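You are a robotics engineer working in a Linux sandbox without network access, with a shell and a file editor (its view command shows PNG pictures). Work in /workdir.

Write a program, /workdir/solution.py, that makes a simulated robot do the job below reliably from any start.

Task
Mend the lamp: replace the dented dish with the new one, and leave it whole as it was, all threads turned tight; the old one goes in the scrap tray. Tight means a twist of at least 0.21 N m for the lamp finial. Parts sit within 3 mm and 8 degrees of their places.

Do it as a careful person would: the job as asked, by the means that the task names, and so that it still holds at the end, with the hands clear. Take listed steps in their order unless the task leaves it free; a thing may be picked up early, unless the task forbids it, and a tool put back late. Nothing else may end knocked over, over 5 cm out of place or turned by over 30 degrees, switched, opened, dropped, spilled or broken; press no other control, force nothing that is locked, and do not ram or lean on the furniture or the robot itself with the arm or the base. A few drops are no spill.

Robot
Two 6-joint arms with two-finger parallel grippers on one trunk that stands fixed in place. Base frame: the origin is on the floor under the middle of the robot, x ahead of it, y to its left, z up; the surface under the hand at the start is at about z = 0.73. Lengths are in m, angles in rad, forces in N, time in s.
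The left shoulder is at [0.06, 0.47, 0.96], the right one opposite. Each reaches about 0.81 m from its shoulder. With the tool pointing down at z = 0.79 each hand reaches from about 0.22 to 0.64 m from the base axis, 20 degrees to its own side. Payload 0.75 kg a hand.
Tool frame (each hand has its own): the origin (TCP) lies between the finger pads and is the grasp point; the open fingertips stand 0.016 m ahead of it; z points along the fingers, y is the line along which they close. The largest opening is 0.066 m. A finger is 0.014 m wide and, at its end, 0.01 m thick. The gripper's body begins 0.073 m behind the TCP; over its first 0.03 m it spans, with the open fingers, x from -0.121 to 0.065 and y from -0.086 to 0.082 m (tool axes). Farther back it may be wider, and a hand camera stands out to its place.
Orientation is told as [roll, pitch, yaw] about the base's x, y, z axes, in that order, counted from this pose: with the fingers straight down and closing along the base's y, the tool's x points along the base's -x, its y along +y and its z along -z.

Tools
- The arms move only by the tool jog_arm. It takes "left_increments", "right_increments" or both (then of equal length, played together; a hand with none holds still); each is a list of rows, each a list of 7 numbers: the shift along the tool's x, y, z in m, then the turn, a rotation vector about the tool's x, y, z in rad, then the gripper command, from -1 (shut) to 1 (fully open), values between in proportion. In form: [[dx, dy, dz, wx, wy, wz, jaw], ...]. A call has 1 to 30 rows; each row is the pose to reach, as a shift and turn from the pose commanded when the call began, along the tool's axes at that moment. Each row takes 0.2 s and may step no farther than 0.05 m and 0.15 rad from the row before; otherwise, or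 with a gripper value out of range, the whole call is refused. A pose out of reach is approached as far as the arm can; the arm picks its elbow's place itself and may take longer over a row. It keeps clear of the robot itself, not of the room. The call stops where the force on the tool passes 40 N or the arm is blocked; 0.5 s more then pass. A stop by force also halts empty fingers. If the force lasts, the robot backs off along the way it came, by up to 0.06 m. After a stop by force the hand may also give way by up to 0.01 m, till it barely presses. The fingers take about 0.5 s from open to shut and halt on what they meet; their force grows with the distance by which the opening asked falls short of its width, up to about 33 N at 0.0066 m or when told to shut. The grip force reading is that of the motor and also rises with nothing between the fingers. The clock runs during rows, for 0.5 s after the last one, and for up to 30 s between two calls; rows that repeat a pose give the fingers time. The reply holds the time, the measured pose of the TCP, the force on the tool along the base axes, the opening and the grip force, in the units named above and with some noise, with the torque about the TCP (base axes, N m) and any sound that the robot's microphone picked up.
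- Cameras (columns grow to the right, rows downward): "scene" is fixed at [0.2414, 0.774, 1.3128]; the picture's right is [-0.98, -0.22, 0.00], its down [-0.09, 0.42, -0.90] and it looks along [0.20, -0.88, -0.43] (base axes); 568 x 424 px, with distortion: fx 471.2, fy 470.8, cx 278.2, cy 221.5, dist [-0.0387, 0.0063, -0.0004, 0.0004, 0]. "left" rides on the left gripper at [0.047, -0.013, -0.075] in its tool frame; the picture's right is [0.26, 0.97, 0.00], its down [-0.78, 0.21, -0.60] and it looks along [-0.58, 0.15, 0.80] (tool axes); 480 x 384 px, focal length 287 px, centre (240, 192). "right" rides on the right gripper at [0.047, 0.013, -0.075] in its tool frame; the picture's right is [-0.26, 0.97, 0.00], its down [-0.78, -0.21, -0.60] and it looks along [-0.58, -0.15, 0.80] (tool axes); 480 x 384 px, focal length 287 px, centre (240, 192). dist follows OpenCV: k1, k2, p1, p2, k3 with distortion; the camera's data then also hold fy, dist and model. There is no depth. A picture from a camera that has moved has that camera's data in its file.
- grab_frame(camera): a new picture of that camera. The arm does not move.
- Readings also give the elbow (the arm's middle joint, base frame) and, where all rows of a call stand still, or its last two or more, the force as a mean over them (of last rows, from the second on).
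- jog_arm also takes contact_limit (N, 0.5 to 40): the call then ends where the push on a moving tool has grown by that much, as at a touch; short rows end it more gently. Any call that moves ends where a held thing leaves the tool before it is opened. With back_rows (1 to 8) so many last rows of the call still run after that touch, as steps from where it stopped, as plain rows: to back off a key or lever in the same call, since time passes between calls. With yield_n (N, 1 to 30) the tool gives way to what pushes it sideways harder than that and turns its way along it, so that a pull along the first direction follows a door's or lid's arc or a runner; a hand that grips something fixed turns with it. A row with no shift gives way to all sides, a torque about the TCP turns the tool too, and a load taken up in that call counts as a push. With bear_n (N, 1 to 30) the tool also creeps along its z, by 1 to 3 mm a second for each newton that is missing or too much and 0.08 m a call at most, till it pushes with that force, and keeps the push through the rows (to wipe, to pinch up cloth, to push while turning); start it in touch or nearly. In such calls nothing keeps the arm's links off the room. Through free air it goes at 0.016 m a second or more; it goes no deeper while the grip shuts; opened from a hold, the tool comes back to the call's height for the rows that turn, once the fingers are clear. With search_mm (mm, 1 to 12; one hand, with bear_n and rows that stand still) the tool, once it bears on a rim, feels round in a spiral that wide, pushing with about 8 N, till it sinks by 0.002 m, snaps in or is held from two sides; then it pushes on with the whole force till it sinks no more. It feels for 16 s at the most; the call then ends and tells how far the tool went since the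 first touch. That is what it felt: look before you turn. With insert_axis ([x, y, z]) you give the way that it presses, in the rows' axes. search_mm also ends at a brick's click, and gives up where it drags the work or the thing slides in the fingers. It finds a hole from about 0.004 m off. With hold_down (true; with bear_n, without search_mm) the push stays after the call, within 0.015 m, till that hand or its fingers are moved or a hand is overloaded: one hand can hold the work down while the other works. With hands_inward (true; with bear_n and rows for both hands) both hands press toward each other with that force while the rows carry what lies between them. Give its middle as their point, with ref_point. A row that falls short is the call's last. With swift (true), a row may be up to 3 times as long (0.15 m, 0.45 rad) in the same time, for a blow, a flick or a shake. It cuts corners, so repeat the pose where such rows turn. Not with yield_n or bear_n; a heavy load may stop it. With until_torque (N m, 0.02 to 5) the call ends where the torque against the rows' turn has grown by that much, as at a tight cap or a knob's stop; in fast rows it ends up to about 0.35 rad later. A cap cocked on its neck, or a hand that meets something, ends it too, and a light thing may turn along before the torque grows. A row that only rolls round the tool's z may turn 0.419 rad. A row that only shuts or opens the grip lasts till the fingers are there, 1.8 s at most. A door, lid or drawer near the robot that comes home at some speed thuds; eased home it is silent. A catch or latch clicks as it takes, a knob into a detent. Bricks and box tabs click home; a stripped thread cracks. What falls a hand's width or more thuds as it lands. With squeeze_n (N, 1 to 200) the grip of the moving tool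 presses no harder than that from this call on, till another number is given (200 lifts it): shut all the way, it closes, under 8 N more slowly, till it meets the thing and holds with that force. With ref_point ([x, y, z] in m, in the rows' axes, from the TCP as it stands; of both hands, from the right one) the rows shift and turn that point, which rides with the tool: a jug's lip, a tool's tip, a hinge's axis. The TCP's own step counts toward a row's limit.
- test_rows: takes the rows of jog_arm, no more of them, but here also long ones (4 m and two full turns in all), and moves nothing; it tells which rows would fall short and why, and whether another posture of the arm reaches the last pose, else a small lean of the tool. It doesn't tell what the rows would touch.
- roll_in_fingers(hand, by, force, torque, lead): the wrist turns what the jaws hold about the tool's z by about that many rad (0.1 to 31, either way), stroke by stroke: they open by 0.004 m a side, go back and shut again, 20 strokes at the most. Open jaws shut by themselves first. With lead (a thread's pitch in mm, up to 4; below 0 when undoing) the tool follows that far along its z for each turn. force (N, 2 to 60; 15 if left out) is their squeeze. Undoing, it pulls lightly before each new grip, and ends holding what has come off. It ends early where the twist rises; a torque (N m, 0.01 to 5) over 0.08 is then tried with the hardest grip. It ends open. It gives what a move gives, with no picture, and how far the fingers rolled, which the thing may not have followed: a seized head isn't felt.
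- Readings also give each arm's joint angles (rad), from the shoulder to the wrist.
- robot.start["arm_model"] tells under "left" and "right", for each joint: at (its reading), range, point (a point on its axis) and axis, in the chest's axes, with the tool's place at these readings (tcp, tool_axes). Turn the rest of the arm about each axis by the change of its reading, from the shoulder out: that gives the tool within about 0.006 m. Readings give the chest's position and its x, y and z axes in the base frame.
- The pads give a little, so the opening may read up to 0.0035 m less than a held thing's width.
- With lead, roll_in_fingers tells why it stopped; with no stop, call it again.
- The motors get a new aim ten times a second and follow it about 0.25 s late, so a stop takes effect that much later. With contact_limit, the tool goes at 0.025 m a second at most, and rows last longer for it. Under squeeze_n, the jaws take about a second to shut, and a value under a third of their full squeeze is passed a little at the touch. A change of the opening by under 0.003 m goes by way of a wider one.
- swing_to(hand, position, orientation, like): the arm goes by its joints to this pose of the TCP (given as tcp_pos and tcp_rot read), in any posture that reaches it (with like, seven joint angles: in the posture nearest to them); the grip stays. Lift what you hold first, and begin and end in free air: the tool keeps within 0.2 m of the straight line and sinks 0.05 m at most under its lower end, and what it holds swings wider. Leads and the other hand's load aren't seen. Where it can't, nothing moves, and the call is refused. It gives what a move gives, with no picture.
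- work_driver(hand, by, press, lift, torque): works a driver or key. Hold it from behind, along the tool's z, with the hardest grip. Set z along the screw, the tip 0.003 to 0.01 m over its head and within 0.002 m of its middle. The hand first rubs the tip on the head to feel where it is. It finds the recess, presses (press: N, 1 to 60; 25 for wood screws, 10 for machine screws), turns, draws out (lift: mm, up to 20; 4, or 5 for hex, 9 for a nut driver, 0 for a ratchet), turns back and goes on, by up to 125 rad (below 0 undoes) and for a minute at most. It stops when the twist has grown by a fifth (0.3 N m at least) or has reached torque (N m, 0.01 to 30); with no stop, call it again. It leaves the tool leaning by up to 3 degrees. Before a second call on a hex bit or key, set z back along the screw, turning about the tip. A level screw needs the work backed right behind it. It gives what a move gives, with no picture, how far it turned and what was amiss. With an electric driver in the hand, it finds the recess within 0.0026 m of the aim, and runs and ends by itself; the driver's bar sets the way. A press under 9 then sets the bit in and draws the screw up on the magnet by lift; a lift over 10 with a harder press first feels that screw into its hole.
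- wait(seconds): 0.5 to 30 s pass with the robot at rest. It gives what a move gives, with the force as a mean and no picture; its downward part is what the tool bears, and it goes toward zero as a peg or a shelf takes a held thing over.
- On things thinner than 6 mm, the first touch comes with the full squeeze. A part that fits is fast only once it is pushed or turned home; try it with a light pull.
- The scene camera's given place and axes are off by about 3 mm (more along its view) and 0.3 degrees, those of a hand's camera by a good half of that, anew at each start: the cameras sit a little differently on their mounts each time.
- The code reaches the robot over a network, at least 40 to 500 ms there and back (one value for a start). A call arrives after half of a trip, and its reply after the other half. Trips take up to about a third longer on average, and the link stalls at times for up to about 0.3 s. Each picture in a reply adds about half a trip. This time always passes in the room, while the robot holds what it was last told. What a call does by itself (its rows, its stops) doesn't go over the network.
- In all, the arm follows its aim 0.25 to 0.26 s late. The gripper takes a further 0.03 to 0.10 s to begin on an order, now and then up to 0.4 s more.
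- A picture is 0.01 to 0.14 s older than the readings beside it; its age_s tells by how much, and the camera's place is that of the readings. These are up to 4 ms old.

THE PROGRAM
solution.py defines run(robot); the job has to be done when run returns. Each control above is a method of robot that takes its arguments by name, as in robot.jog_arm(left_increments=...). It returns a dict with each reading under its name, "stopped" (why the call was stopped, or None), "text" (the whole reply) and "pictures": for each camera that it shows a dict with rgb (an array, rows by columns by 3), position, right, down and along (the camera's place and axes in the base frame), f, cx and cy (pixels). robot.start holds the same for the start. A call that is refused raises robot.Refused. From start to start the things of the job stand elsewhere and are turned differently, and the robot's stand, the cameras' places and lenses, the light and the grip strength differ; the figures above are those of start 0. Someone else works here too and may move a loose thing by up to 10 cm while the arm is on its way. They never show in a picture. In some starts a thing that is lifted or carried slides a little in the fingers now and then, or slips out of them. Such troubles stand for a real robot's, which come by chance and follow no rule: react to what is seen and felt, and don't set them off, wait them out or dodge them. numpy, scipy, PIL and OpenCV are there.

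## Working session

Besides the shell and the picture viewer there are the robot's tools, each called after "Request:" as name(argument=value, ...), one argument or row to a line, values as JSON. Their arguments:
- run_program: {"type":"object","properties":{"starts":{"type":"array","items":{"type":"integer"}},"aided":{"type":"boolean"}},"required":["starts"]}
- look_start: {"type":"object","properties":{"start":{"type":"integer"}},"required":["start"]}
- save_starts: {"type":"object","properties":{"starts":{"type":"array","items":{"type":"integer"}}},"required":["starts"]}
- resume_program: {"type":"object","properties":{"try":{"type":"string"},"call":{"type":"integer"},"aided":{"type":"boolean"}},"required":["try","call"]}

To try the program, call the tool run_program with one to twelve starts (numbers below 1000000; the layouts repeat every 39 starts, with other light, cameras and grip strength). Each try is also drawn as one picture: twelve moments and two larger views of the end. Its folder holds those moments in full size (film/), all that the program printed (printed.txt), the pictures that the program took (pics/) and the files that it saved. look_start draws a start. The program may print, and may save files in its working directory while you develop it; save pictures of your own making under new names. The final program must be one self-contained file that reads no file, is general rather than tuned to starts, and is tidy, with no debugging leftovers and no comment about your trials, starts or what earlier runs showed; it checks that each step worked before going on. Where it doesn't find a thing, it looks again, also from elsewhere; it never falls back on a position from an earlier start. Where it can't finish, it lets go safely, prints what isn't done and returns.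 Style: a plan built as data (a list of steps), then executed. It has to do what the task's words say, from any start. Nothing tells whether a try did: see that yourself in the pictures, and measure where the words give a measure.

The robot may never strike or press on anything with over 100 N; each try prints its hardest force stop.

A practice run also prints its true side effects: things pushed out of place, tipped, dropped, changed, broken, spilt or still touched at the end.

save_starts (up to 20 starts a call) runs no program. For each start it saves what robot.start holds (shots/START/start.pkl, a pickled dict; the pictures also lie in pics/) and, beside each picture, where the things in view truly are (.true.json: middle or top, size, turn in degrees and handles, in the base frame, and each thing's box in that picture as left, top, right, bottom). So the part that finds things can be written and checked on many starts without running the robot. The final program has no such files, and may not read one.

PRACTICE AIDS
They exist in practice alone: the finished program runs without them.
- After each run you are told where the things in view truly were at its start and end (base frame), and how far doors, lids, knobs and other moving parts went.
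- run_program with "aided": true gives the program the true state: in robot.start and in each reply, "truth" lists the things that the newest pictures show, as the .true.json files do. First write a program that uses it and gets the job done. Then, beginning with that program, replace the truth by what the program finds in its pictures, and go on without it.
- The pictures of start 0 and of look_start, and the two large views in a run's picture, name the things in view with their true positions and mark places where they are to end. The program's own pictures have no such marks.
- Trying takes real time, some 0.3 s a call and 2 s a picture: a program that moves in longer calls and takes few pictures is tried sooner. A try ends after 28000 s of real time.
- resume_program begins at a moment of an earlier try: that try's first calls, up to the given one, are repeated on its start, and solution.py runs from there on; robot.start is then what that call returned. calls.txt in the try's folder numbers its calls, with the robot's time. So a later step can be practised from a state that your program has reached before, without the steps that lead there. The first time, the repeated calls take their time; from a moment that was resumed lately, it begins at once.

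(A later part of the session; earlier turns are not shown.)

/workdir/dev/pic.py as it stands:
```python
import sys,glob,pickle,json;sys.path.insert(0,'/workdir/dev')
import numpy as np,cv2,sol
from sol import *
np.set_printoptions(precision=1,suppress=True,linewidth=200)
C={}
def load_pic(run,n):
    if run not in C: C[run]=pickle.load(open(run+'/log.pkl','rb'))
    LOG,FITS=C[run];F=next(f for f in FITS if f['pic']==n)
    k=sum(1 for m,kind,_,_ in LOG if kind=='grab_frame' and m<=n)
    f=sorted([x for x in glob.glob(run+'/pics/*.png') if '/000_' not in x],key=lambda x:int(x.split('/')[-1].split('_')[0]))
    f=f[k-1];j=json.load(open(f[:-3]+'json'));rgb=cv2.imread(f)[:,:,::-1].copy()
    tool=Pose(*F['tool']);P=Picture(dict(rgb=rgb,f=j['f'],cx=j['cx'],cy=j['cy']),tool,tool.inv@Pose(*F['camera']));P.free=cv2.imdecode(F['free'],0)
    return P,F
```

```bash
cd /workdir; cat dev/src/f_handle.py
```

```text
# ---------------------------------------------------------------- taking and placing a part

LEANS = np.arange(0, 0.95, 0.1)
LOW_LEANS = (-0.52, 0.85)           # how far the hand can lean back and forward just over the board
RIGHTS_ITSELF = 0.55                # a part let go with up to this tilt rocks upright
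LIGHT, CARRY, FIRM = 10, 20, 60     # squeeze, N
EMPTY = 0.01                        # fingers that have shut this far hold nothing
# How far a part may be from where it was gripped (shift and turn, in tool axes), if it is held fast or has slid.
HELD, SLID = [0.0015, 0.0007, 0.0015, 0.015, 0.02, 0.02], [0.005, 0.0007, 0.005, 0.015, 0.18, 0.06]


def by_ends(base, hand):
    """Whether the fingers close along the axis of a part that is at base."""
    return abs(base.z @ hand.R[:, 1]) > 0.7


def grip_of(part, base, hand):
    kind = PARTS[part]
    if by_ends(base, hand):
        return Grip(kind.height / 2, 0.009, kind.height, min(kind.height + 0.018, OPEN))
    return kind.fallen_grip if fallen(base) and not ('dish' in part and base.z[2] > 0) else kind.grip


def grip_pose(part, base, heading, lean):
    """The hand's pose when it holds a part that is at base, with the fingertips clear of what it lies on."""
    hand, slant = hand_pose([0, 0, 0], heading, lean), abs(np.sin(lean))
    level, ahead, _, _ = grip_of(part, base, hand)
    hand += base((level + 0.005 * slant * (not fallen(base))) * UP)
    if fallen(base):
        room = hand.p[2] - lowest(part, base) - 0.0015 - 0.007 * slant
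        ahead = max(ahead, 0.016 - room / np.cos(lean))
    return hand + -ahead * hand.z


def beyond_leans(lean):
    return lean - np.clip(lean, *LOW_LEANS)


class Handler(Bench):
    """An end of a part's way is given as (thing that it lies on or in, the part's pose there)."""

    def headroom(self, part, thing):
        """How far a part has to rise to be clear of its place."""
        return ROD_TIP + 0.008 - self.level(part) if thing == 'lamp' else 0.03

    def stand_off(self, arm, part, thing, grip):
        """The pose behind a grip from which the hand looks, and to which it draws back."""
        height = PARTS[part].height
        top = max(height, ROD_TIP - self.level(part)) if thing == 'lamp' else height + 0.04 * (thing == 'tray')
        return arm.within_reach(grip + (PARTS[part].grip.level + PARTS[part].grip.ahead - top - 0.045) * grip.z)

    def grip_costs(self, arm, part, end, lean, headings=HEADINGS):
        thing, base = end
        solids, grips = self.solids(thing), [grip_pose(part, base, heading, lean) for heading in headings]
        opening = grip_of(part, base, grips[0]).opening
        costs = sum(arm.strain([grip + rise * UP for grip in grips], solids, 0.015, opening)
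                    for rise in (0, self.headroom(part, thing)))
        for k in np.flatnonzero(np.isfinite(costs)):
            costs[k] += 0.3 * arm.strain([self.stand_off(arm, part, thing, grips[k])], solids)[0]
        return costs

    def way_costs(self, arm, part, ends, leans):
        """A part keeps its lean in the fingers, so the arm and lean have to suit all ends of its way."""
        return [2 * lean + sum(self.grip_costs(arm, part, end, lean).min() for end in ends) for lean in leans]

    def best_way(self, part, ends, arms, leans=LEANS):
        costs = np.ravel([self.way_costs(arm, part, ends, leans) for arm in arms])
        return cheapest([(arm, lean) for arm in arms for lean in leans], costs, f'carry the {part}')

    def carrier(self, part, end, arms, leans):
        """The arm that takes the part to this end. If none can, the part is first put within reach."""
        try:
            arm = self.best_way(part, [self.home(part), end], arms, leans)[0]
        except Trouble:
            arm = self.best_way(part, [end], arms, leans)[0]
            giver = self.call(self.best_way(part, [self.home(part)], self.arms)[0])
            self.take(giver, part)
            self.park(giver, arm, lambda bases: min(self.way_costs(arm, part, [(part, bases[0]), end], leans)))
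        return self.call(arm)

    def visit(self, arm, thing, viewpoint):
        """Goes to look at a thing, until it is where the viewpoint was chosen for."""
        arm.recall(thing)
        for _ in range(5):
            before = self.at[thing].p
            self.travel(arm, viewpoint())
            if not self.look(arm, thing):
                self.find(arm, thing)
            elif norm(self.at[thing].p - before) < 0.012:
                return
        raise Trouble(f'the {thing} could not be made out')

    def centre(self, arm, part, heading, lean):
        """With the open fingers round a part, looks once more and sets them exactly."""
        thing, before = self.home(part)
        if not self.look_again(arm, thing) or norm(self.home(part)[1].p - before.p) > 0.012:
            raise Trouble(f'the {part} is not between the fingers')
        arm.settle(grip_pose(part, self.home(part)[1], heading, lean),
                   (0.0005, 0.001, 0.002) if thing == 'lamp' and part == 'finial' else (0.001, 0.001, 0.0015))

    def reach_for(self, arm, part, choose):
        """Brings the open fingers round a part; choose() gives the heading and lean for its present place."""
        thing, way = self.home(part)[0], []

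        def viewpoint():
            way[:] = choose()
            return self.stand_off(arm, part, thing, grip_pose(part, self.home(part)[1], *way))

        self.visit(arm, thing, viewpoint)
        base = self.home(part)[1]
        if grip_of(part, base, arm.tool).opening < OPEN:
            arm.open(grip_of(part, base, arm.tool).opening)
        arm.move(grip_pose(part, base, *way))
        self.centre(arm, part, *way)

    def grasp(self, arm, part, squeeze):
        base = self.home(part)[1]
        arm.shut(squeeze)
        return arm.read('width') > EMPTY if fallen(base) else arm.holds(PARTS[part].grip)

    def pull_up(self, arm, rise):
        """Raises the hand. Tells whether it rose, which it does not while its load is fast to something."""
        height = arm.tool.p[2]
        arm.move(arm.tool + rise * UP, pace=0.3)
        return arm.tool.p[2] > height + 0.008

    def lift(self, arm, part):
        """Raises the gripped part clear of its place, and makes sure that it came along."""
        thing, base = self.home(part)
        held, across = arm.tool.inv @ base, np.array([1, 0, 1])
        spot = held(grip_of(part, base, arm.tool).level * UP)
        squared = unit(held.z * (1 - across if by_ends(base, arm.tool) else across))
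        arm.load, arm.load_pose = part, held.turned(turn_onto(held.z, squared), spot) + spot * (across - 1)
        if thing == 'lamp':
            self.yaws.setdefault(self.stack.pop(), base.yaw)
        else:
            del self.at[part]
        if not self.pull_up(arm, self.headroom(part, thing) + 0.012):
            arm.load = None
            raise Trouble(f'the {part} does not come free')
        self.check_hold(arm)

    def pick(self, arm, part, choose):
        self.reach_for(arm, part, choose)
        if not self.grasp(arm, part, CARRY):
            raise Trouble(f'the fingers did not shut on the {part}')
        self.lift(arm, part)

    def take(self, arm, part, ends=(), leans=LEANS, turn=None):
        """Picks a part up with a lean that suits these ends too; a dish at this turn from a spout."""
        def choose():
            if fallen(self.home(part)[1]) and part != 'dented dish':
                raise Trouble(f'the {part} does not stand upright')
            lean = self.best_way(part, [self.home(part), *ends], [arm], leans)[1]
            headings = HEADINGS if turn is None else self.at[part].yaw + turn + SPOUTS * np.arange(5)
            costs = self.grip_costs(arm, part, self.home(part), lean, headings)
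            return cheapest(headings, costs, f'take the {part}'), lean

        self.pick(arm, part, choose)

    def check_hold(self, arm):
        """Finds how the part sits in the fingers. Returns the picture, with the hand and the part covered."""
        part = arm.load
        if arm.read('width') < EMPTY:
            raise Trouble(f'the {part} slipped out of the fingers')
        picture = arm.picture(covered=False)
        if 'dish' in part:
            picture.cover_fingers(arm.read('width'))
        axes = np.kron(np.eye(2), arm.tool.R)
        same, slid = (picture.search(model_of(part), [arm.tool @ arm.load_pose], axes @ np.diag(spread) ** 2 @ axes.T)
                      for spread in (HELD, SLID))
        fit = slid if slid.score > same.score + 0.06 else same
        if fit.score > 0.3:
            arm.load_pose = arm.tool.inv @ fit.pose
        elif part not in self.astray:
            raise Trouble(f'the {part} cannot be made out in the fingers')
        arm.cover_hand(picture)
        return picture

    def holding(self, arm, base):
        """The hand's pose that has the held part at base."""
        return base @ arm.load_pose.inv

    def bases_at(self, arm, place):
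        """The poses, one for each yaw, in which the held part can be let go at a place: as near to upright as
        the hand can lean, or else lying."""
        held = arm.load_pose
        lean = np.arctan2(-held.z[0], -held.z[2])
        tilt = beyond_leans(lean)
        if abs(tilt) > RIGHTS_ITSELF:
            tilt = np.sign(lean) * PARTS[arm.load].tilts[0]
            tilt += beyond_leans(lean - tilt)
        base = resting(arm.load, FINGERS_DOWN @ held.R if by_ends(held, Pose()) else rot(tilt * held.R[1]))
        return [upright(place, yaw) @ base for yaw in HEADINGS[::2]]

    def put_costs(self, arm, bases, ignore=None):
        solids = self.solids(ignore)
        return sum(arm.strain([self.holding(arm, base + rise * UP) for base in bases], solids) for rise in (0, 0.08))

    def height_over(self, arm, base):
        return lowest(arm.load, arm.tool @ arm.load_pose) - lowest(arm.load, base)

    def let_go(self, arm, thing):
        """Opens the fingers and draws them back from the part."""
        part, arm.load = arm.load, None
        arm.open(PARTS[part].grip.opening)
        arm.move(self.stand_off(arm, part, thing, arm.tool))
        if PARTS[part].grip.opening < OPEN:
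            arm.open()

    def lower(self, arm, base):
        """Lowers the held part until it rests, which has to be at about the height of base."""
        for _ in range(2):
            arm.press_down(3, max(self.height_over(arm, base), 0) + 0.014)
            if self.height_over(arm, base) < 0.004:
                break
        if abs(self.height_over(arm, base)) > (0.03 if arm.load in self.astray else 0.01):
            raise Trouble(f'the {arm.load} ends {self.height_over(arm, base):.3f} m above its place')

    def set_down(self, arm, base):
        """Puts the held part on what is below it, at about base."""
        part = arm.load
        arm.settle(self.holding(arm, base + 0.014 * UP), 0.003)
        self.lower(arm, base)
        self.at[part] = Pose(arm.tool(arm.load_pose.p), base.R)
        self.let_go(arm, part)
        if not (self.inspect(arm, part) if part in self.astray else self.look_again(arm, part)):
            self.at.pop(part, None)
            raise Trouble(f'the {part} is not where it was put')

    def room(self, part):
        """For each cell of the board, how much of it would stay free round the part."""
        return cv2.distanceTransform(self.board * (1 - self.taken), cv2.DIST_L2, 5) * CELL - PATCH[part][0]

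    def free_places(self, part, arms):
        """Places on the board for a part, within reach of these arms, the best first."""
        def short_of(space, least, ample):
            return np.where(space < least, np.inf, 25 * np.maximum(ample - space, 0))

        costs = short_of(self.room(part), 0.015, 0.05) + 2 * norm((GRID - self.at['lamp'].p)[..., :2])
        for name, pose in self.at.items():
            away = np.linalg.norm((GRID - pose.p)[..., :2], 6 if name == 'tray' else 2, -1)
            ample = 0.06 if name == 'tray' else 0.1 if name == 'lamp' else 0.08
            costs += short_of(away - PATCH[name][0] - PATCH[part][0], 0.025, ample)
        if 'dish' not in part:
            for _, hand_over in islice(self.free_places('new dish', self.arms), 1):
                costs += 30 * np.maximum(0.15 - norm((GRID - hand_over)[..., :2]), 0)
        for arm in arms:
            costs += short_of(0.68 - norm((GRID - arm.shoulder)[..., :2]), 0, 0.12)
        while np.isfinite(costs.min()):
            cost, place = costs.min(), GRID.reshape(-1, 3)[costs.argmin()]
            costs[norm(GRID - place) < 0.025] = np.inf
            yield cost, place + self.at['lamp'].p[2] * UP

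    def park(self, arm, taker=None, onward=lambda bases: 0):
        """Puts the held part on a free place of the board. onward tells what the poses there cost its next taker."""
        part = arm.load
        for _ in range(5):
            choices, costs = [], []
            for cost, place in self.free_places(part, {arm, taker or arm}):
                if cost > min(costs, default=np.inf):
                    break
                bases = self.bases_at(arm, place)
                choices += [(place, base) for base in bases]
                costs += list(cost + self.put_costs(arm, bases) + onward(bases))
            place, base = cheapest(choices, costs, f'put the {part} down', np.inf)
            self.travel(arm, self.holding(arm, base + 0.08 * UP))
            bare, other = self.board_view(self.check_hold(arm))
            away = norm((GRID - place)[..., :2])
            self.taken = np.where(away < 0.12, np.maximum(self.taken, other) * (1 - bare), self.taken)
            if self.room(part).flat[away.argmin()] >= 0.015:
                return self.set_down(arm, base)
        raise Trouble(f'there is no room for the {part}')

    def turnovers(self, arm, part, base, leans=np.linspace(*LOW_LEANS, 9), skews=(0.0, -0.3, 0.3)):
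        """The headings and leans for taking a part that lies any way, and their costs. These count the tilt with
        which it would be put down again: little enough to right itself, or else no more than lying."""
        if abs(base.z[2]) > 0.97:
            along, skew = HEADINGS, 0.0
        else:
            along, skew = bearing(base.z) + np.tile([0, np.pi], len(skews)), np.repeat(skews, 2)
        tilts = np.arctan2(norm(base.z[:2]) * np.cos(along - bearing(base.z)), base.z[2])
        ways, costs = [], []
        for lean in leans:
            left = np.abs(beyond_leans(wrap(tilts + lean)))
            price = np.where(left < RIGHTS_ITSELF, 30 * (left - 0.35).clip(0), 40 + 30 * (left - 1.75).clip(0))
            ways += [(heading, lean) for heading in along + skew]
            costs += list(price + 10 * abs(skew) + self.grip_costs(arm, part, (part, base), lean, along + skew))
        return ways, costs

    def any_grips(self, arm, part):
        """The same for a loose part where it is now; one that lies may also be taken by its ends."""
        base = self.at[part]
        ways, costs = self.turnovers(arm, part, base)
        if abs(base.z[2]) < 0.6:
            skew = np.repeat([0.0, -0.3, 0.3], 2)
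            headings = bearing(base.z) + np.tile([-TURN / 4, TURN / 4], 3) + skew
            for lean in np.linspace(*LOW_LEANS, 9):
                ways += [(heading, lean) for heading in headings]
                costs += list(50 + 10 * abs(skew) + self.grip_costs(arm, part, (part, base), lean, headings))
        return ways, costs

    def shift(self, part):
        """Moves a loose part to a free place. A fallen one is taken with the hand leaning one way, and put down
        with the hand leaning the other way. If it is upside down or has to be taken by its ends, it ends lying."""
        def onward(bases):
            if bases[0].z[2] > np.cos(RIGHTS_ITSELF + 0.01):
                return 0
            return np.min([[min(self.turnovers(taker, part, base, LOW_LEANS, [0.0])[1]) - 5 for base in bases]
                           for taker in self.arms], 0)

        arm = self.call(cheapest(self.arms, self.shift_costs(part), f'get at the {part}', np.inf))
        self.pick(arm, part, lambda: cheapest(*self.any_grips(arm, part), f'get at the {part}', np.inf))
        self.park(arm, onward=onward)

    def shift_costs(self, part):
        return [min(self.any_grips(arm, part)[1]) for arm in self.arms]

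    def rod_view(self, arm, pose):
        """The pose, shifted level so that the camera sees the rod between the picture's edge and the fingers."""
        to_rod = self.at['lamp'].p + (ROD_TIP - 0.06) * UP - pose(arm.mount.p)
        sight, ahead = pose.R @ [-0.16, 0, 1], np.cross(pose.R[:, 1], UP)
        return arm.within_reach(pose + ahead * ((to_rod - sight * to_rod[2] / sight[2]) @ ahead))

    def over_rod(self, arm, gap, yaw):
        return self.holding(arm, upright(self.at['lamp'].p + (ROD_TIP + gap) * UP, yaw))

    def off_tip(self, arm):
        """Where the held part's bottom is, from the rod's tip."""
        return arm.tool(arm.load_pose.p) - self.at['lamp'].p - ROD_TIP * UP

    def sight_rod(self, arm):
        """Finds the held part and the lamp in one picture. A dish hides the lamp."""
        picture = self.check_hold(arm)
        if 'dish' not in arm.load and not self.look_again(arm, 'lamp', picture):
            raise Trouble('the lamp is not under the hand')

    def onto_rod(self, arm, yaws):
        """Brings the held part over the rod's tip, with the first of these yaws that suits the arm, and gets
        the rod into its bore. The hand first stands a little aside, where its camera sees the rod."""
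        part = arm.load
        arm.recall('lamp')
        costs = arm.strain([self.over_rod(arm, 0.004, yaw) for yaw in yaws], self.solids('lamp'))
        yaw = cheapest(yaws, costs + 0.2 * np.arange(len(yaws)), f'bring the {part} over the rod')
        for _ in range(3):
            above = self.over_rod(arm, 0.028, yaw)
            self.travel(arm, arm.within_reach(above) if 'dish' in part else self.rod_view(arm, above))
            self.sight_rod(arm)
            arm.move(self.over_rod(arm, 0.014, yaw))
            arm.settle(self.over_rod(arm, 0.005, yaw), (0.001, 0.001, 0.002))
            arm.press_down(3, 0.01)
            if self.off_tip(arm)[2] > -0.005:
                arm.press_down(3, 0.008, search_mm=5)
            if self.off_tip(arm)[2] < -0.005:
                return yaw
            arm.move(arm.tool + 0.02 * UP)
        raise Trouble(f'the {part} does not go onto the rod')

    def onto_thread(self, arm, yaw):
        """Sets the held finial on the rod's tip, where it sinks in only if it is well centred.
        The hand looks while it bears on the tip, and tries again beside each miss."""
        arm.recall('lamp')
        self.travel(arm, self.rod_view(arm, self.over_rod(arm, 0.028, yaw)))
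        self.sight_rod(arm)
        goal = self.over_rod(arm, 0.004, yaw)
        for _ in range(8):
            arm.move(goal + 0.008 * UP)
            arm.settle(goal, (0.0007, 0.0007, 0.002))
            arm.press_down(3, 0.022)
            self.sight_rod(arm)
            miss = self.off_tip(arm)
            if norm(miss[:2]) + max(miss[2], -0.0005) < 0.0012:
                return
            goal += miss * [-1, -1, 0] + max(miss[2] - 0.002, 0) * -UP
            arm.move(arm.tool + 0.01 * UP)
        raise Trouble('the finial does not take on its thread')

    def check_top(self, arm, part):
        """Sets the stack by whether a new picture shows the lamp with this part on top or without it.
        Tells whether the lamp could be made out."""
        picture, before, fits = arm.picture(), self.stack, []
        below = [name for name in self.stack if name != part]
        for self.stack in (below, below + [part]):
            fits.append(self.fit(picture, 'lamp', self.at['lamp'], [0.006, 0.006, 0.004], 0.025, 'dish' in part))
        seated = bool(fits[1].merit > fits[0].merit)
        self.stack = below + [part] * seated if fits[seated].score > FAIR else before
        if fits[seated].score > SURE:
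            self.accept(arm, picture, 'lamp', fits[seated])
        return fits[seated].score > FAIR

    def free_hand(self, arm):
        """Takes the hand out of where a step broke off: straight up with a part, backward without."""
        if arm.load and arm.read('width') > EMPTY:
            rise = BOARD + ROD_TIP + 0.03 - lowest(arm.load, arm.tool @ arm.load_pose)
            if rise < 0.02 or self.pull_up(arm, min(rise, 0.12)):
                return
        arm.load = None
        arm.open(min(OPEN, arm.read('width') + 0.026))
        if arm.tool.p[2] < BOARD + 0.29:
            arm.move(arm.tool + -0.075 * arm.tool.z)
        arm.open()

    def review_top(self, part):
        """Goes to see whether this part is on top of the lamp. Returns the arm that looked."""
        arm = self.call(self.nearest(self.at['lamp'].p))
        arm.recall('lamp')
        for _ in range(3):
            seat = self.seat(part)
            lean = self.best_way(part, [('lamp', seat)], [arm])[1]
            heading = cheapest(HEADINGS, self.grip_costs(arm, part, ('lamp', seat), lean), 'look at the lamp')
            self.travel(arm, self.stand_off(arm, part, 'lamp', grip_pose(part, seat, heading, lean)))
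            if self.check_top(arm, part):
                return arm
            self.find(arm, 'lamp')
        raise Trouble('the lamp cannot be made out')

    def find_in_dish(self, part):
        """Searches the bowl of the dish on top of the lamp for a part. Tells whether it lies there."""
        dish = self.stack[-1]
        if 'dish' not in dish:
            return False
        picture, floor = self.review_top(dish).picture(), self.seat(dish) + 0.01 * UP
        guesses = [floor + rot(angle * UP) @ [0.03, 0, 0] for angle in HEADINGS[::5]]
        fits = [self.fit(picture, part, guess, [0.007, 0.007, 0.003], 0.012, any_way=True) for guess in guesses]
        fits = [fit for fit in fits if fit.score > SURE and norm((middle(part, fit.pose) - floor.p)[:2]) > 0.022]
        if fits:
            self.at[part] = best_of(fits).pose
        return bool(fits)

    def missing(self):
        return [part for part in PARTS if part not in self.stack and part not in self.at]

    def empty_hands(self):
        for arm in self.arms:
            self.free_hand(arm)
        for arm in self.arms:
            if arm.load:
                self.astray.add(arm.load)
                self.park(arm)

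    def in_tray(self, part):
        return part in self.at and all(np.abs(self.at['tray'].inv(middle(part, self.at[part]))) < [0.025, 0.025, 0.04])
```

```bash
cd /workdir; cat dev/src/g_steps.py
```

```text
# ---------------------------------------------------------------- the steps of the job

# Twist as read, N m: where the finial meets its seat, and where it is nearly as tight as asked.
SNUG, STIFF = 0.12, 0.19
NUDGE = 0.08          # a step in tightening


class Job(Handler):
    def __init__(self, robot):
        super().__init__(robot)
        self.spouts = 0.0       # which way the dented dish pointed
        self.lean = 0.0         # of the hand that turns the finial
        self.stand = None       # where the lamp stood when that hand came to it

    def turner(self):
        return self.call(self.nearest(self.at['lamp'].p))

    @property
    def sweep(self):
        """Half of a stroke. An upright hand rolls; a leaning one has to swing round the lamp."""
        return 0.8 if self.lean else 2.75

    def outward(self, arm):
        return arm.heading_to(self.at['lamp'].p)

    def swung(self, arm):
        """How far the hand is turned from the middle of a stroke."""
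        return wrap(bearing(arm.tool.R[:, 1]) - TURN / 4 - self.outward(arm))

    def choose_lean(self, arm, least=0.0, spare=0.022):
        """The hand leans no more than it takes to have some stretch to spare all through a stroke."""
        base = self.at['lamp'] + (ROD_TIP + 0.006) * UP
        for self.lean in [lean for lean in (0.0, *np.arange(0.12, 0.8, 0.04)) if lean >= least]:
            headings = self.outward(arm) + self.sweep * np.array([-1, 0, 1])
            if all(arm.reaches(grip_pose('finial', base, heading, self.lean), spare) for heading in headings):
                return self.lean
        raise Trouble('the finial is out of reach')

    def swing(self, arm, by, **options):
        """Turns the hand about the lamp's axis, anticlockwise from above. Returns why it stopped."""
        if not self.lean:
            return arm.roll(-by, **options)
        start, axis = arm.tool, self.at['lamp'].p
        angles = np.linspace(0, by, int(abs(by) / 0.08) + 2)[1:]
        return arm.follow([arm.solve(start.turned(rot(angle * UP), axis))[0] for angle in angles], **options)

    def stroke(self, arm, by, **options):
        """Swings with the finial in the fingers, and counts how far it went. Returns why it stopped.
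        Strokes tend to walk the lamp aside, so the hand holds against that."""
        walked, before = (self.at['lamp'].p - self.stand) * [1, 1, 0], self.swung(arm)
        if norm(walked) > 0.003:
            arm.tug(-unit(walked) * min(0.5 * norm(walked), 0.004))
        stopped = self.swing(arm, by, **options)
        self.undone = min(self.undone + self.swung(arm) - before, THREAD)
        return stopped

    def round_finial(self, arm):
        self.reach_for(arm, 'finial', lambda: (self.outward(arm), self.choose_lean(arm)))
        self.stand = self.at['lamp'].p

    def regrip(self, arm, start, squeeze):
        """Swings the open fingers toward this start of a stroke and grips the finial there.
        Returns how far the foot has turned since the last look."""
        self.choose_lean(arm, self.lean, 0.012)
        yaw, start = self.at['lamp'].yaw, np.clip(start, -self.sweep, self.sweep)
        self.swing(arm, start - self.swung(arm))
        for _ in range(3):
            self.centre(arm, 'finial', self.outward(arm) + start, self.lean)
            if self.grasp(arm, 'finial', squeeze):
                spun = wrap(self.at['lamp'].yaw - yaw, SPOUTS)
                self.undone -= spun * bool(self.undone)
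                return spun
            arm.open()
        raise Trouble('the fingers get no hold on the finial')

    def loosen(self, arm):
        """Breaks the finial loose, pressing so that the foot stays."""
        for press in (8, 12, 16):
            self.regrip(arm, -np.pi, FIRM)
            arm.press_down(press, 0.01)
            self.swing(arm, 1.2, **arm.pressing(press))
            self.undone = 1.2 * (arm.twist() > -STIFF)
            arm.open()
            if self.undone:
                return
        raise Trouble('the finial does not come loose')

    def unscrew(self, arm):
        """Unscrews the finial, stroke by stroke, and lifts it off. The last stroke goes past the thread's end.
        It pulls a little, so that the thread does not bind, with a grip too light to lift the lamp."""
        self.round_finial(arm)
        if not self.undone:
            self.loosen(arm)
        while self.undone < THREAD - 0.4:
            self.regrip(arm, -np.pi, CARRY)
            self.stroke(arm, min(2 * self.sweep, THREAD - 0.2 - self.undone), **arm.pressing(3))
            arm.open()
        self.regrip(arm, -0.8, LIGHT)
        arm.tug(0.004 * UP)
        self.stroke(arm, 1.6)
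        self.lift(arm, 'finial')
        if not arm.holds(PARTS['finial'].grip):
            arm.load = None
            raise Trouble('the finial is still on its thread')
        arm.shut(CARRY)

    def set_aside(self, part):
        """Takes the top part off the lamp and stands it on the board."""
        if part in self.stack:
            arm = self.turner()
            self.unscrew(arm) if part == 'finial' else self.take(arm, part)
            self.park(arm)

    def scrap(self, part):
        """Takes the top part off the lamp and lays it in the tray."""
        if part in self.stack:
            self.spouts = self.at['lamp'].yaw
        elif self.in_tray(part):
            return
        arm = self.carrier(part, ('tray', self.at['tray']), self.arms, LEANS)
        self.visit(arm, 'tray', lambda: self.overlook(arm, 'tray'))
        self.take(arm, part, [('tray', self.at['tray'])])
        arm.recall('tray')
        bases = self.bases_at(arm, self.at['tray'].p + 0.004 * UP)
        base = cheapest(bases, self.put_costs(arm, bases, 'tray'), 'reach the tray')
        self.travel(arm, self.holding(arm, base + 0.08 * UP))
        self.check_hold(arm)
        self.set_down(arm, base)
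        self.visit(arm, 'tray', lambda: self.overlook(arm, 'tray'))
        if not self.look(arm, part) or not self.in_tray(part):
            raise Trouble(f'the {part} does not lie in the tray')

    def fetch_dish(self, arm, part):
        """Takes the dish so that its spouts can point as the old ones did. The dish will hide the lamp,
        so the hand first looks at the rod from where it will hold the dish."""
        way = []

        def viewpoint():
            costs = [2 * lean + self.grip_costs(arm, part, ('lamp', self.seat(part)), lean, self.spouts + HEADINGS)
                     + np.tile(self.grip_costs(arm, part, self.home(part), lean, self.at[part].yaw + HEADINGS)
                               .reshape(5, -1).min(0), 5) for lean in LEANS]
            way[:] = cheapest([(self.spouts + turn, lean) for lean in LEANS for turn in HEADINGS], np.ravel(costs),
                              f'bring the {part} to the lamp')
            return self.rod_view(arm, grip_pose(part, self.at['lamp'] + (ROD_TIP + 0.04) * UP, *way))

        self.visit(arm, 'lamp', viewpoint)
        arm.move(self.rod_view(arm, grip_pose(part, self.at['lamp'] + (ROD_TIP + 0.004) * UP, *way)))
        self.look_again(arm, 'lamp')
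        self.take(arm, part, leans=way[1:], turn=way[0] - self.spouts)

    def points_right(self):
        return abs(wrap(self.at['lamp'].yaw - self.spouts, SPOUTS)) < 0.12

    def fit_on(self, part):
        """Takes a part from the board and slides it down the rod."""
        dish = 'dish' in part
        if part in self.stack[:-1] or part in self.stack and (not dish or self.points_right()):
            return
        self.set_aside(part)
        end = 'lamp', self.seat(part)
        arm = self.carrier(part, end, self.arms, LEANS[:6])
        self.fetch_dish(arm, part) if dish else self.take(arm, part, [end])
        turns = np.array(sorted(wrap(HEADINGS), key=abs))
        yaws = self.spouts + turns[np.abs(wrap(turns, SPOUTS)) < 0.01] if dish else self.yaws.get(part, 0.0) + turns
        yaw = self.onto_rod(arm, yaws)
        arm.move(arm.tool + min(0.006 - self.height_over(arm, self.seat(part)), 0) * UP, pace=0.3)
        self.lower(arm, self.seat(part))
        if dish:
            self.at['lamp'] = upright(self.at['lamp'].p, yaw)
        self.let_go(arm, 'lamp')
        self.check_top(arm, part)
        if part not in self.stack or dish and not self.points_right():
            raise Trouble(f'the {part} does not sit in its place')

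    def turn_down(self, arm):
        """One stroke of screwing the finial on. Tells whether it came to its seat."""
        stopped = self.stroke(arm, -self.sweep - self.swung(arm), until_torque=SNUG, **arm.pressing(3))
        return self.undone < TURN and (stopped or arm.twist() > 1.3 * SNUG)

    def start_thread(self, arm):
        """Takes the finial from the board, and gives it its first stroke on the rod before letting go."""
        arm.recall('lamp')
        leans = [self.choose_lean(arm)]
        self.take(self.carrier('finial', ('lamp', self.seat('finial')), [arm], leans), 'finial', leans=leans)
        self.onto_thread(arm, (arm.tool @ arm.load_pose).yaw - self.swung(arm) + self.sweep)
        if abs(arm.lean - self.lean) > 0.07:
            raise Trouble('the finial has slid in the fingers')
        self.undone, self.stand = THREAD, self.at['lamp'].p
        self.turn_down(arm)
        self.sight_rod(arm)
        if norm(self.off_tip(arm)[:2]) > 0.002:
            raise Trouble('the finial has left its thread')
        self.stack.append('finial')
        arm.load = None
        arm.open()

    def screw_on(self):
        """Sets the finial on the rod and turns it down until it is snug."""
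        arm = self.turner()
        self.round_finial(arm) if 'finial' in self.stack else self.start_thread(arm)
        while self.undone > -2 * TURN:
            self.regrip(arm, np.pi, CARRY)
            snug = self.turn_down(arm)
            arm.open()
            if snug:
                self.undone = 0.0
                arm.move(self.stand_off(arm, 'finial', 'lamp', arm.tool))
                return
        raise Trouble('the finial turns without coming to its seat')

    def tighten(self):
        """Turns the finial on in small steps, pressing so that the foot stays, until it has gone so far
        against a stiff twist that the pads slip, which they do at well over the twist asked."""
        arm = self.turner()
        self.round_finial(arm)
        self.regrip(arm, 4 * NUDGE, FIRM)
        gone, press = 0.0, 8
        for _ in range(16):
            axis, stiff = arm.tool.inv @ self.at['lamp'], []
            arm.press_down(press, 0.01)
            while len(stiff) < 9 and sum(stiff) < 6:
                arm.nudge(-NUDGE, axis, **arm.pressing(press))
                stiff.append(arm.twist() > STIFF)
            arm.open()
            spun = abs(self.regrip(arm, 4 * NUDGE, FIRM))
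            gone = gone * any(stiff) + NUDGE * sum(stiff) - spun
            press = min(press + 4 * (spun > 0.15), 16)
            if gone > 0.7:
                arm.open()
                arm.move(self.stand_off(arm, 'finial', 'lamp', arm.tool))
                return
        raise Trouble('the finial does not get tight')

    def stand_back(self):
        """Takes the hands away, one of them to where it sees the whole lamp."""
        arm = self.turner()
        self.visit(arm, 'lamp', lambda: self.overlook(arm, 'lamp'))

    def strip(self, height=BOARD):
        """Takes off the lamp what can overhang a part that lies at this height."""
        while PARTS[self.stack[-1]].grip and self.seat(self.stack[-1]).p[2] > height:
            top = self.stack[-1]
            self.scrap(top) if top == 'dented dish' else self.set_aside(top)

    def track_down(self, part):
        """Finds a part that has fallen: on the open board, in the lamp's dish, or hidden under that."""
        self.astray.add(part)
        arm = self.nearest(self.at['lamp'].p)
        try:
            self.find(arm, part)
        except Trouble:
            self.strip(self.seat('new dish').p[2])
            if not self.find_in_dish(part):
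                self.strip()
                self.find(arm, part)

    def apart(self, one, other):
        return norm((self.at[one].p - self.at[other].p)[:2])

    def make_room(self, part):
        """Moves the things round a part, the nearest first, until a hand can get at it."""
        for name in sorted(set(self.at) - {part, 'tray'}, key=partial(self.apart, part)):
            if self.apart(part, name) > 0.25 or min(self.shift_costs(part)) < LAST_RESORT:
                break
            if name == 'lamp':
                self.strip(self.at[part].p[2])
            elif not self.in_tray(name) and min(self.shift_costs(name)) < LAST_RESORT:
                self.shift(name)

    def retrieve(self, part):
        """Leaves a part that has had a fall where and how it can be taken for its next step."""
        cramped = 'dish' not in part and self.apart(part, 'lamp') < 0.13
        if cramped:
            self.strip(self.at[part].p[2])
        for _ in range(6):
            flipped = 'dish' in part and self.at[part].z[2] < 0
            if not (cramped or fallen(self.at[part])) or part == 'dented dish' and (flipped or self.in_tray(part)):
                return
            if flipped:
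                break
            self.make_room(part)
            self.shift(part)
            cramped = False
        raise Trouble(f'the {part} cannot be stood up')

    def recover(self):
        """After a failed step: leaves the hands empty and clear, and every part at a known place. A part that
        went astray may have slid back onto the lamp, and its top one may have fallen off."""
        self.empty_hands()
        if not self.board.any():
            return
        top = PARTS[self.stack[-1]]
        nexts = [part for part in self.missing() if abs(PARTS[part].seat - top.seat - top.height) < MM]
        if nexts or top.grip:
            self.review_top((nexts or self.stack)[-1])
        for part in self.missing():
            self.track_down(part)
        for part in sorted(self.astray & set(self.at)):
            self.retrieve(part)
        self.astray &= {'dented dish'}

    def withdraw(self):
        self.empty_hands()
        for arm in self.arms:
            self.go_to(arm, REST)


PLAN = [
    ('find the lamp, the new dish and the tray', Job.survey),
    ('unscrew the finial', Job.set_aside, 'finial'),
    ('take off the collar', Job.set_aside, 'collar'),
    ('take off the short stem', Job.set_aside, 'short stem'),
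    ('lay the dented dish in the tray', Job.scrap, 'dented dish'),
    ('put on the new dish', Job.fit_on, 'new dish'),
    ('put on the short stem', Job.fit_on, 'short stem'),
    ('put on the collar', Job.fit_on, 'collar'),
    ('screw on the finial', Job.screw_on),
    ('tighten the finial', Job.tighten),
    ('take the hands away and look the lamp over', Job.stand_back),
]
TRIES = 7             # of any one step


def run(robot):
    job, done, failures = Job(robot), [], Counter()
    while failures[len(done)] < TRIES:
        try:
            if failures:
                job.recover()
            for name, step, *arguments in PLAN:
                if name not in done or step is Job.fit_on:      # a recovery may have taken parts off again
                    step(job, *arguments)
                    done += [name] * (name not in done)
            print('The lamp is mended.')
            return
        except (Trouble, robot.Refused) as trouble:
            print(f'Could not {PLAN[len(done)][0]}: {trouble}')
            failures[len(done)] += 1
    try:
        job.withdraw()
    except (Trouble, robot.Refused) as trouble:
        print(f'Could not withdraw: {trouble}')
    print('Not done: ' + '; '.join(name for name, *_ in PLAN[len(done):]))
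```

```bash
cd /workdir; cp -r dev/src dev/src_bak7; cat dev/driver.py; cat dev/round_eval.py; cat runs/036_start140/printed.txt | cut -c1-220; cat runs/036_start157/printed.txt | cut -c1-220
```

```text
import sys,os,traceback,pickle,json; sys.path.insert(0,'/workdir/dev')
import numpy as np
import harness as H, sol
def run(robot):
    n=int(os.getcwd().split('start')[-1]);cfg=json.load(open('/workdir/dev/slips.json'));slips=dict(cfg.get(str(n),{}))
    H.install(sol); robot=H.Spy(robot); jobs=[];depth=[0];seen=set()
    H.say('start',n,slips,os.getcwd())
    init=sol.Job.__init__
    def keep(s,r): init(s,r); jobs.append(s);H.S['job']=s
    sol.Job.__init__=keep
    plan=[(p[0],p[1].__name__,*p[2:]) for p in sol.PLAN]
    def step(name):
        f=getattr(sol.Job,name)
        def g(s,*a):
            if depth[0]==0:
                k=next((i for i,p in enumerate(plan) if p[1:]==(name,*a)),None)
                if k is not None: H.say('=====',plan[k][0])
                H.finish(s); H.save_state(s)
                H.S['slip']=slips.pop(str(k),None)
            else: H.say('>>',name,*a)
            depth[0]+=1
            try: return f(s,*a)
            finally: depth[0]-=1
        setattr(sol.Job,name,g)
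    for name in {p[1] for p in plan}|{'recover'}: step(name)
    sol.PLAN[:]=[(p[0],getattr(sol.Job,p[1]),*p[2:]) for p in plan]
    N={'new dish':'dish','collar':'lotus collar','finial':'lamp finial'}
    def traced(name):
        f=getattr(sol.Job,name)
        def g(s,*a,**k):
            more=''
            if name in('retrieve','shift'):
                t=H.T.get(N.get(a[0],a[0]),{});P=s.at[a[0]]
                more='STATE believed %s tilt %.0f true %s tilt %s (call %s) r %.0f'%((sol.middle(a[0],P)*1000).round(),np.degrees(np.arccos(np.clip(P.z[2],-1,1))),t.get('centre'),t.get('tilt'),t.get('n'),1000*s.apart(a[0],'lamp'))
            H.say('>>',name,*[getattr(x,'side',x) for x in a if isinstance(x,(str,sol.Arm))],more);return f(s,*a,**k)
        setattr(sol.Job,name,g)
    for name in 'review_top find inspect shift retrieve strip make_room find_in_dish pick park set_down onto_rod onto_thread check_top'.split(): traced(name)
    sol.print=lambda *a:(H.say('PRINT',*a),print(H.S['n'],*a))
    try: sol.run(robot)
    except Exception: traceback.print_exc(file=sys.stdout)
    H.finish(jobs[0])
import sys,glob,pickle,json;sys.path.insert(0,'/workdir/dev')
from pic import *
import pic
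N={'new dish':'dish','dented dish':'dented dish','short stem':'short stem','collar':'lotus collar','finial':'lamp finial'}
rows=[]
for run in sorted(glob.glob('runs/03[2346]_*')):
    pic.C.clear();LOG,FITS=pickle.load(open(run+'/log.pkl','rb'));pic.C[run]=(LOG,FITS);cache={}
    truth={};at={}
    for n,k,kw,r in LOG:
        for t in r.get('truth',[]):
            if 'centre' in t: truth[t['name']]=t
        at[n]=dict(truth)
    for i,F in enumerate(FITS):
        names={d[0][0] for d in F['model'] if d[0]}
        if not names or not names<=set(N) or F['fit'][2]<.36: continue
        name='new dish' if 'new dish' in names else names.pop()
        if np.sqrt(F['spread'][1,1])<.0035 and np.sqrt(F['spread'][3,3])>0.012 and np.sqrt(F['spread'][3,3])<.1 and len(F['priors'])==1 and norm(F['fit'][0]-F['tool'][0])<.07: continue
        if norm(F['fit'][0]-F['tool'][0])<.06: continue
        t=at.get(F['pic'],{}).get(N[name])
        if not t: continue
        if F['pic'] not in cache: cache={F['pic']:load_pic(run,F['pic'])[0]}
        P=cache[F['pic']];P.free=cv2.imdecode(F['free'],0);P.tool=Pose(*F['tool']);P.camera=Pose(*F['camera'])
        model=[(SHAPES[d[0]][d[1]],lv) for d,lv in F['model']];pose=Pose(*F['fit'][:2])
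        c=pose((model[0][1]+PARTS[name].height/2)*UP)
        e=P.outline(model,pose)
        if len(e)<8: continue
        _,offset,sure,redder,shown=P.match(e,pose,2);_,uv,nr=P.lines(e,pose)
        good=shown*sure*np.exp(-.5*(offset/.9)**2);sil=e[:,6:9].any(1)
        sec=(np.round(bearing(nr)/(TURN/6))%6).astype(int)
        a=[good[sil&shown&(sec==s)].sum()/max((sil&shown&(sec==s)).sum(),2) for s in range(6)]
        merit=good@(1+.8*redder)-.25*shown.sum()
        rows.append((run,F['pic'],i+1,name,norm(c-t['centre']),F['fit'][2],int(shown.sum()),merit,np.mean(a),good@redder/max((sil&shown).sum(),1),np.degrees(np.arccos(np.clip(pose.z[2],-1,1))),t.get('tilt',0),shown.mean()))
pickle.dump(rows,open('dev/round_rows.pkl','wb'))
117 Could not take off the collar: the collar slipped out of the fingers
209 Could not take off the collar: the right arm was stopped: stopped in row 3 (right hand): the force on the tool passed its limit at 43 N (the readings are from after the stop); the commanded pose is now the measured o
220 Could not take off the collar: the right arm was stopped: stopped in row 3 (right hand): the force on the tool passed its limit at 44 N (the readings are from after the stop); the commanded pose is now the measured o
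231 Could not take off the collar: the right arm was stopped: stopped in row 3 (right hand): the force on the tool passed its limit at 42 N (the readings are from after the stop); the commanded pose is now the measured o
242 Could not take off the collar: the right arm was stopped: stopped in row 3 (right hand): the force on the tool passed its limit at 44 N (the readings are from after the stop); the commanded pose is now the measured o
253 Could not take off the collar: the right arm was stopped: stopped in row 4 (right hand): the force on the tool passed its limit at 40 N (the readings are from after the stop); the commanded pose is now the measured o
264 Could not take off the collar: the right arm was stopped: stopped in row 3 (right hand): the force on the tool passed its limit at 45 N (the readings are from after the stop); the commanded pose is now the measured o
270 Not done: take off the collar; take off the short stem; lay the dented dish in the tray; put on the new dish; put on the short stem; put on the collar; screw on the finial; tighten the finial; take the hands away and
490 Could not screw on the finial: the finial slipped out of the fingers
662 Could not screw on the finial: there is no way to carry the finial
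669 Could not screw on the finial: there is no way to carry the finial
676 Could not screw on the finial: there is no way to carry the finial
683 Could not screw on the finial: there is no way to carry the finial
690 Could not screw on the finial: there is no way to carry the finial
697 Could not screw on the finial: there is no way to carry the finial
703 Not done: screw on the finial; tighten the finial; take the hands away and look the lamp over
```

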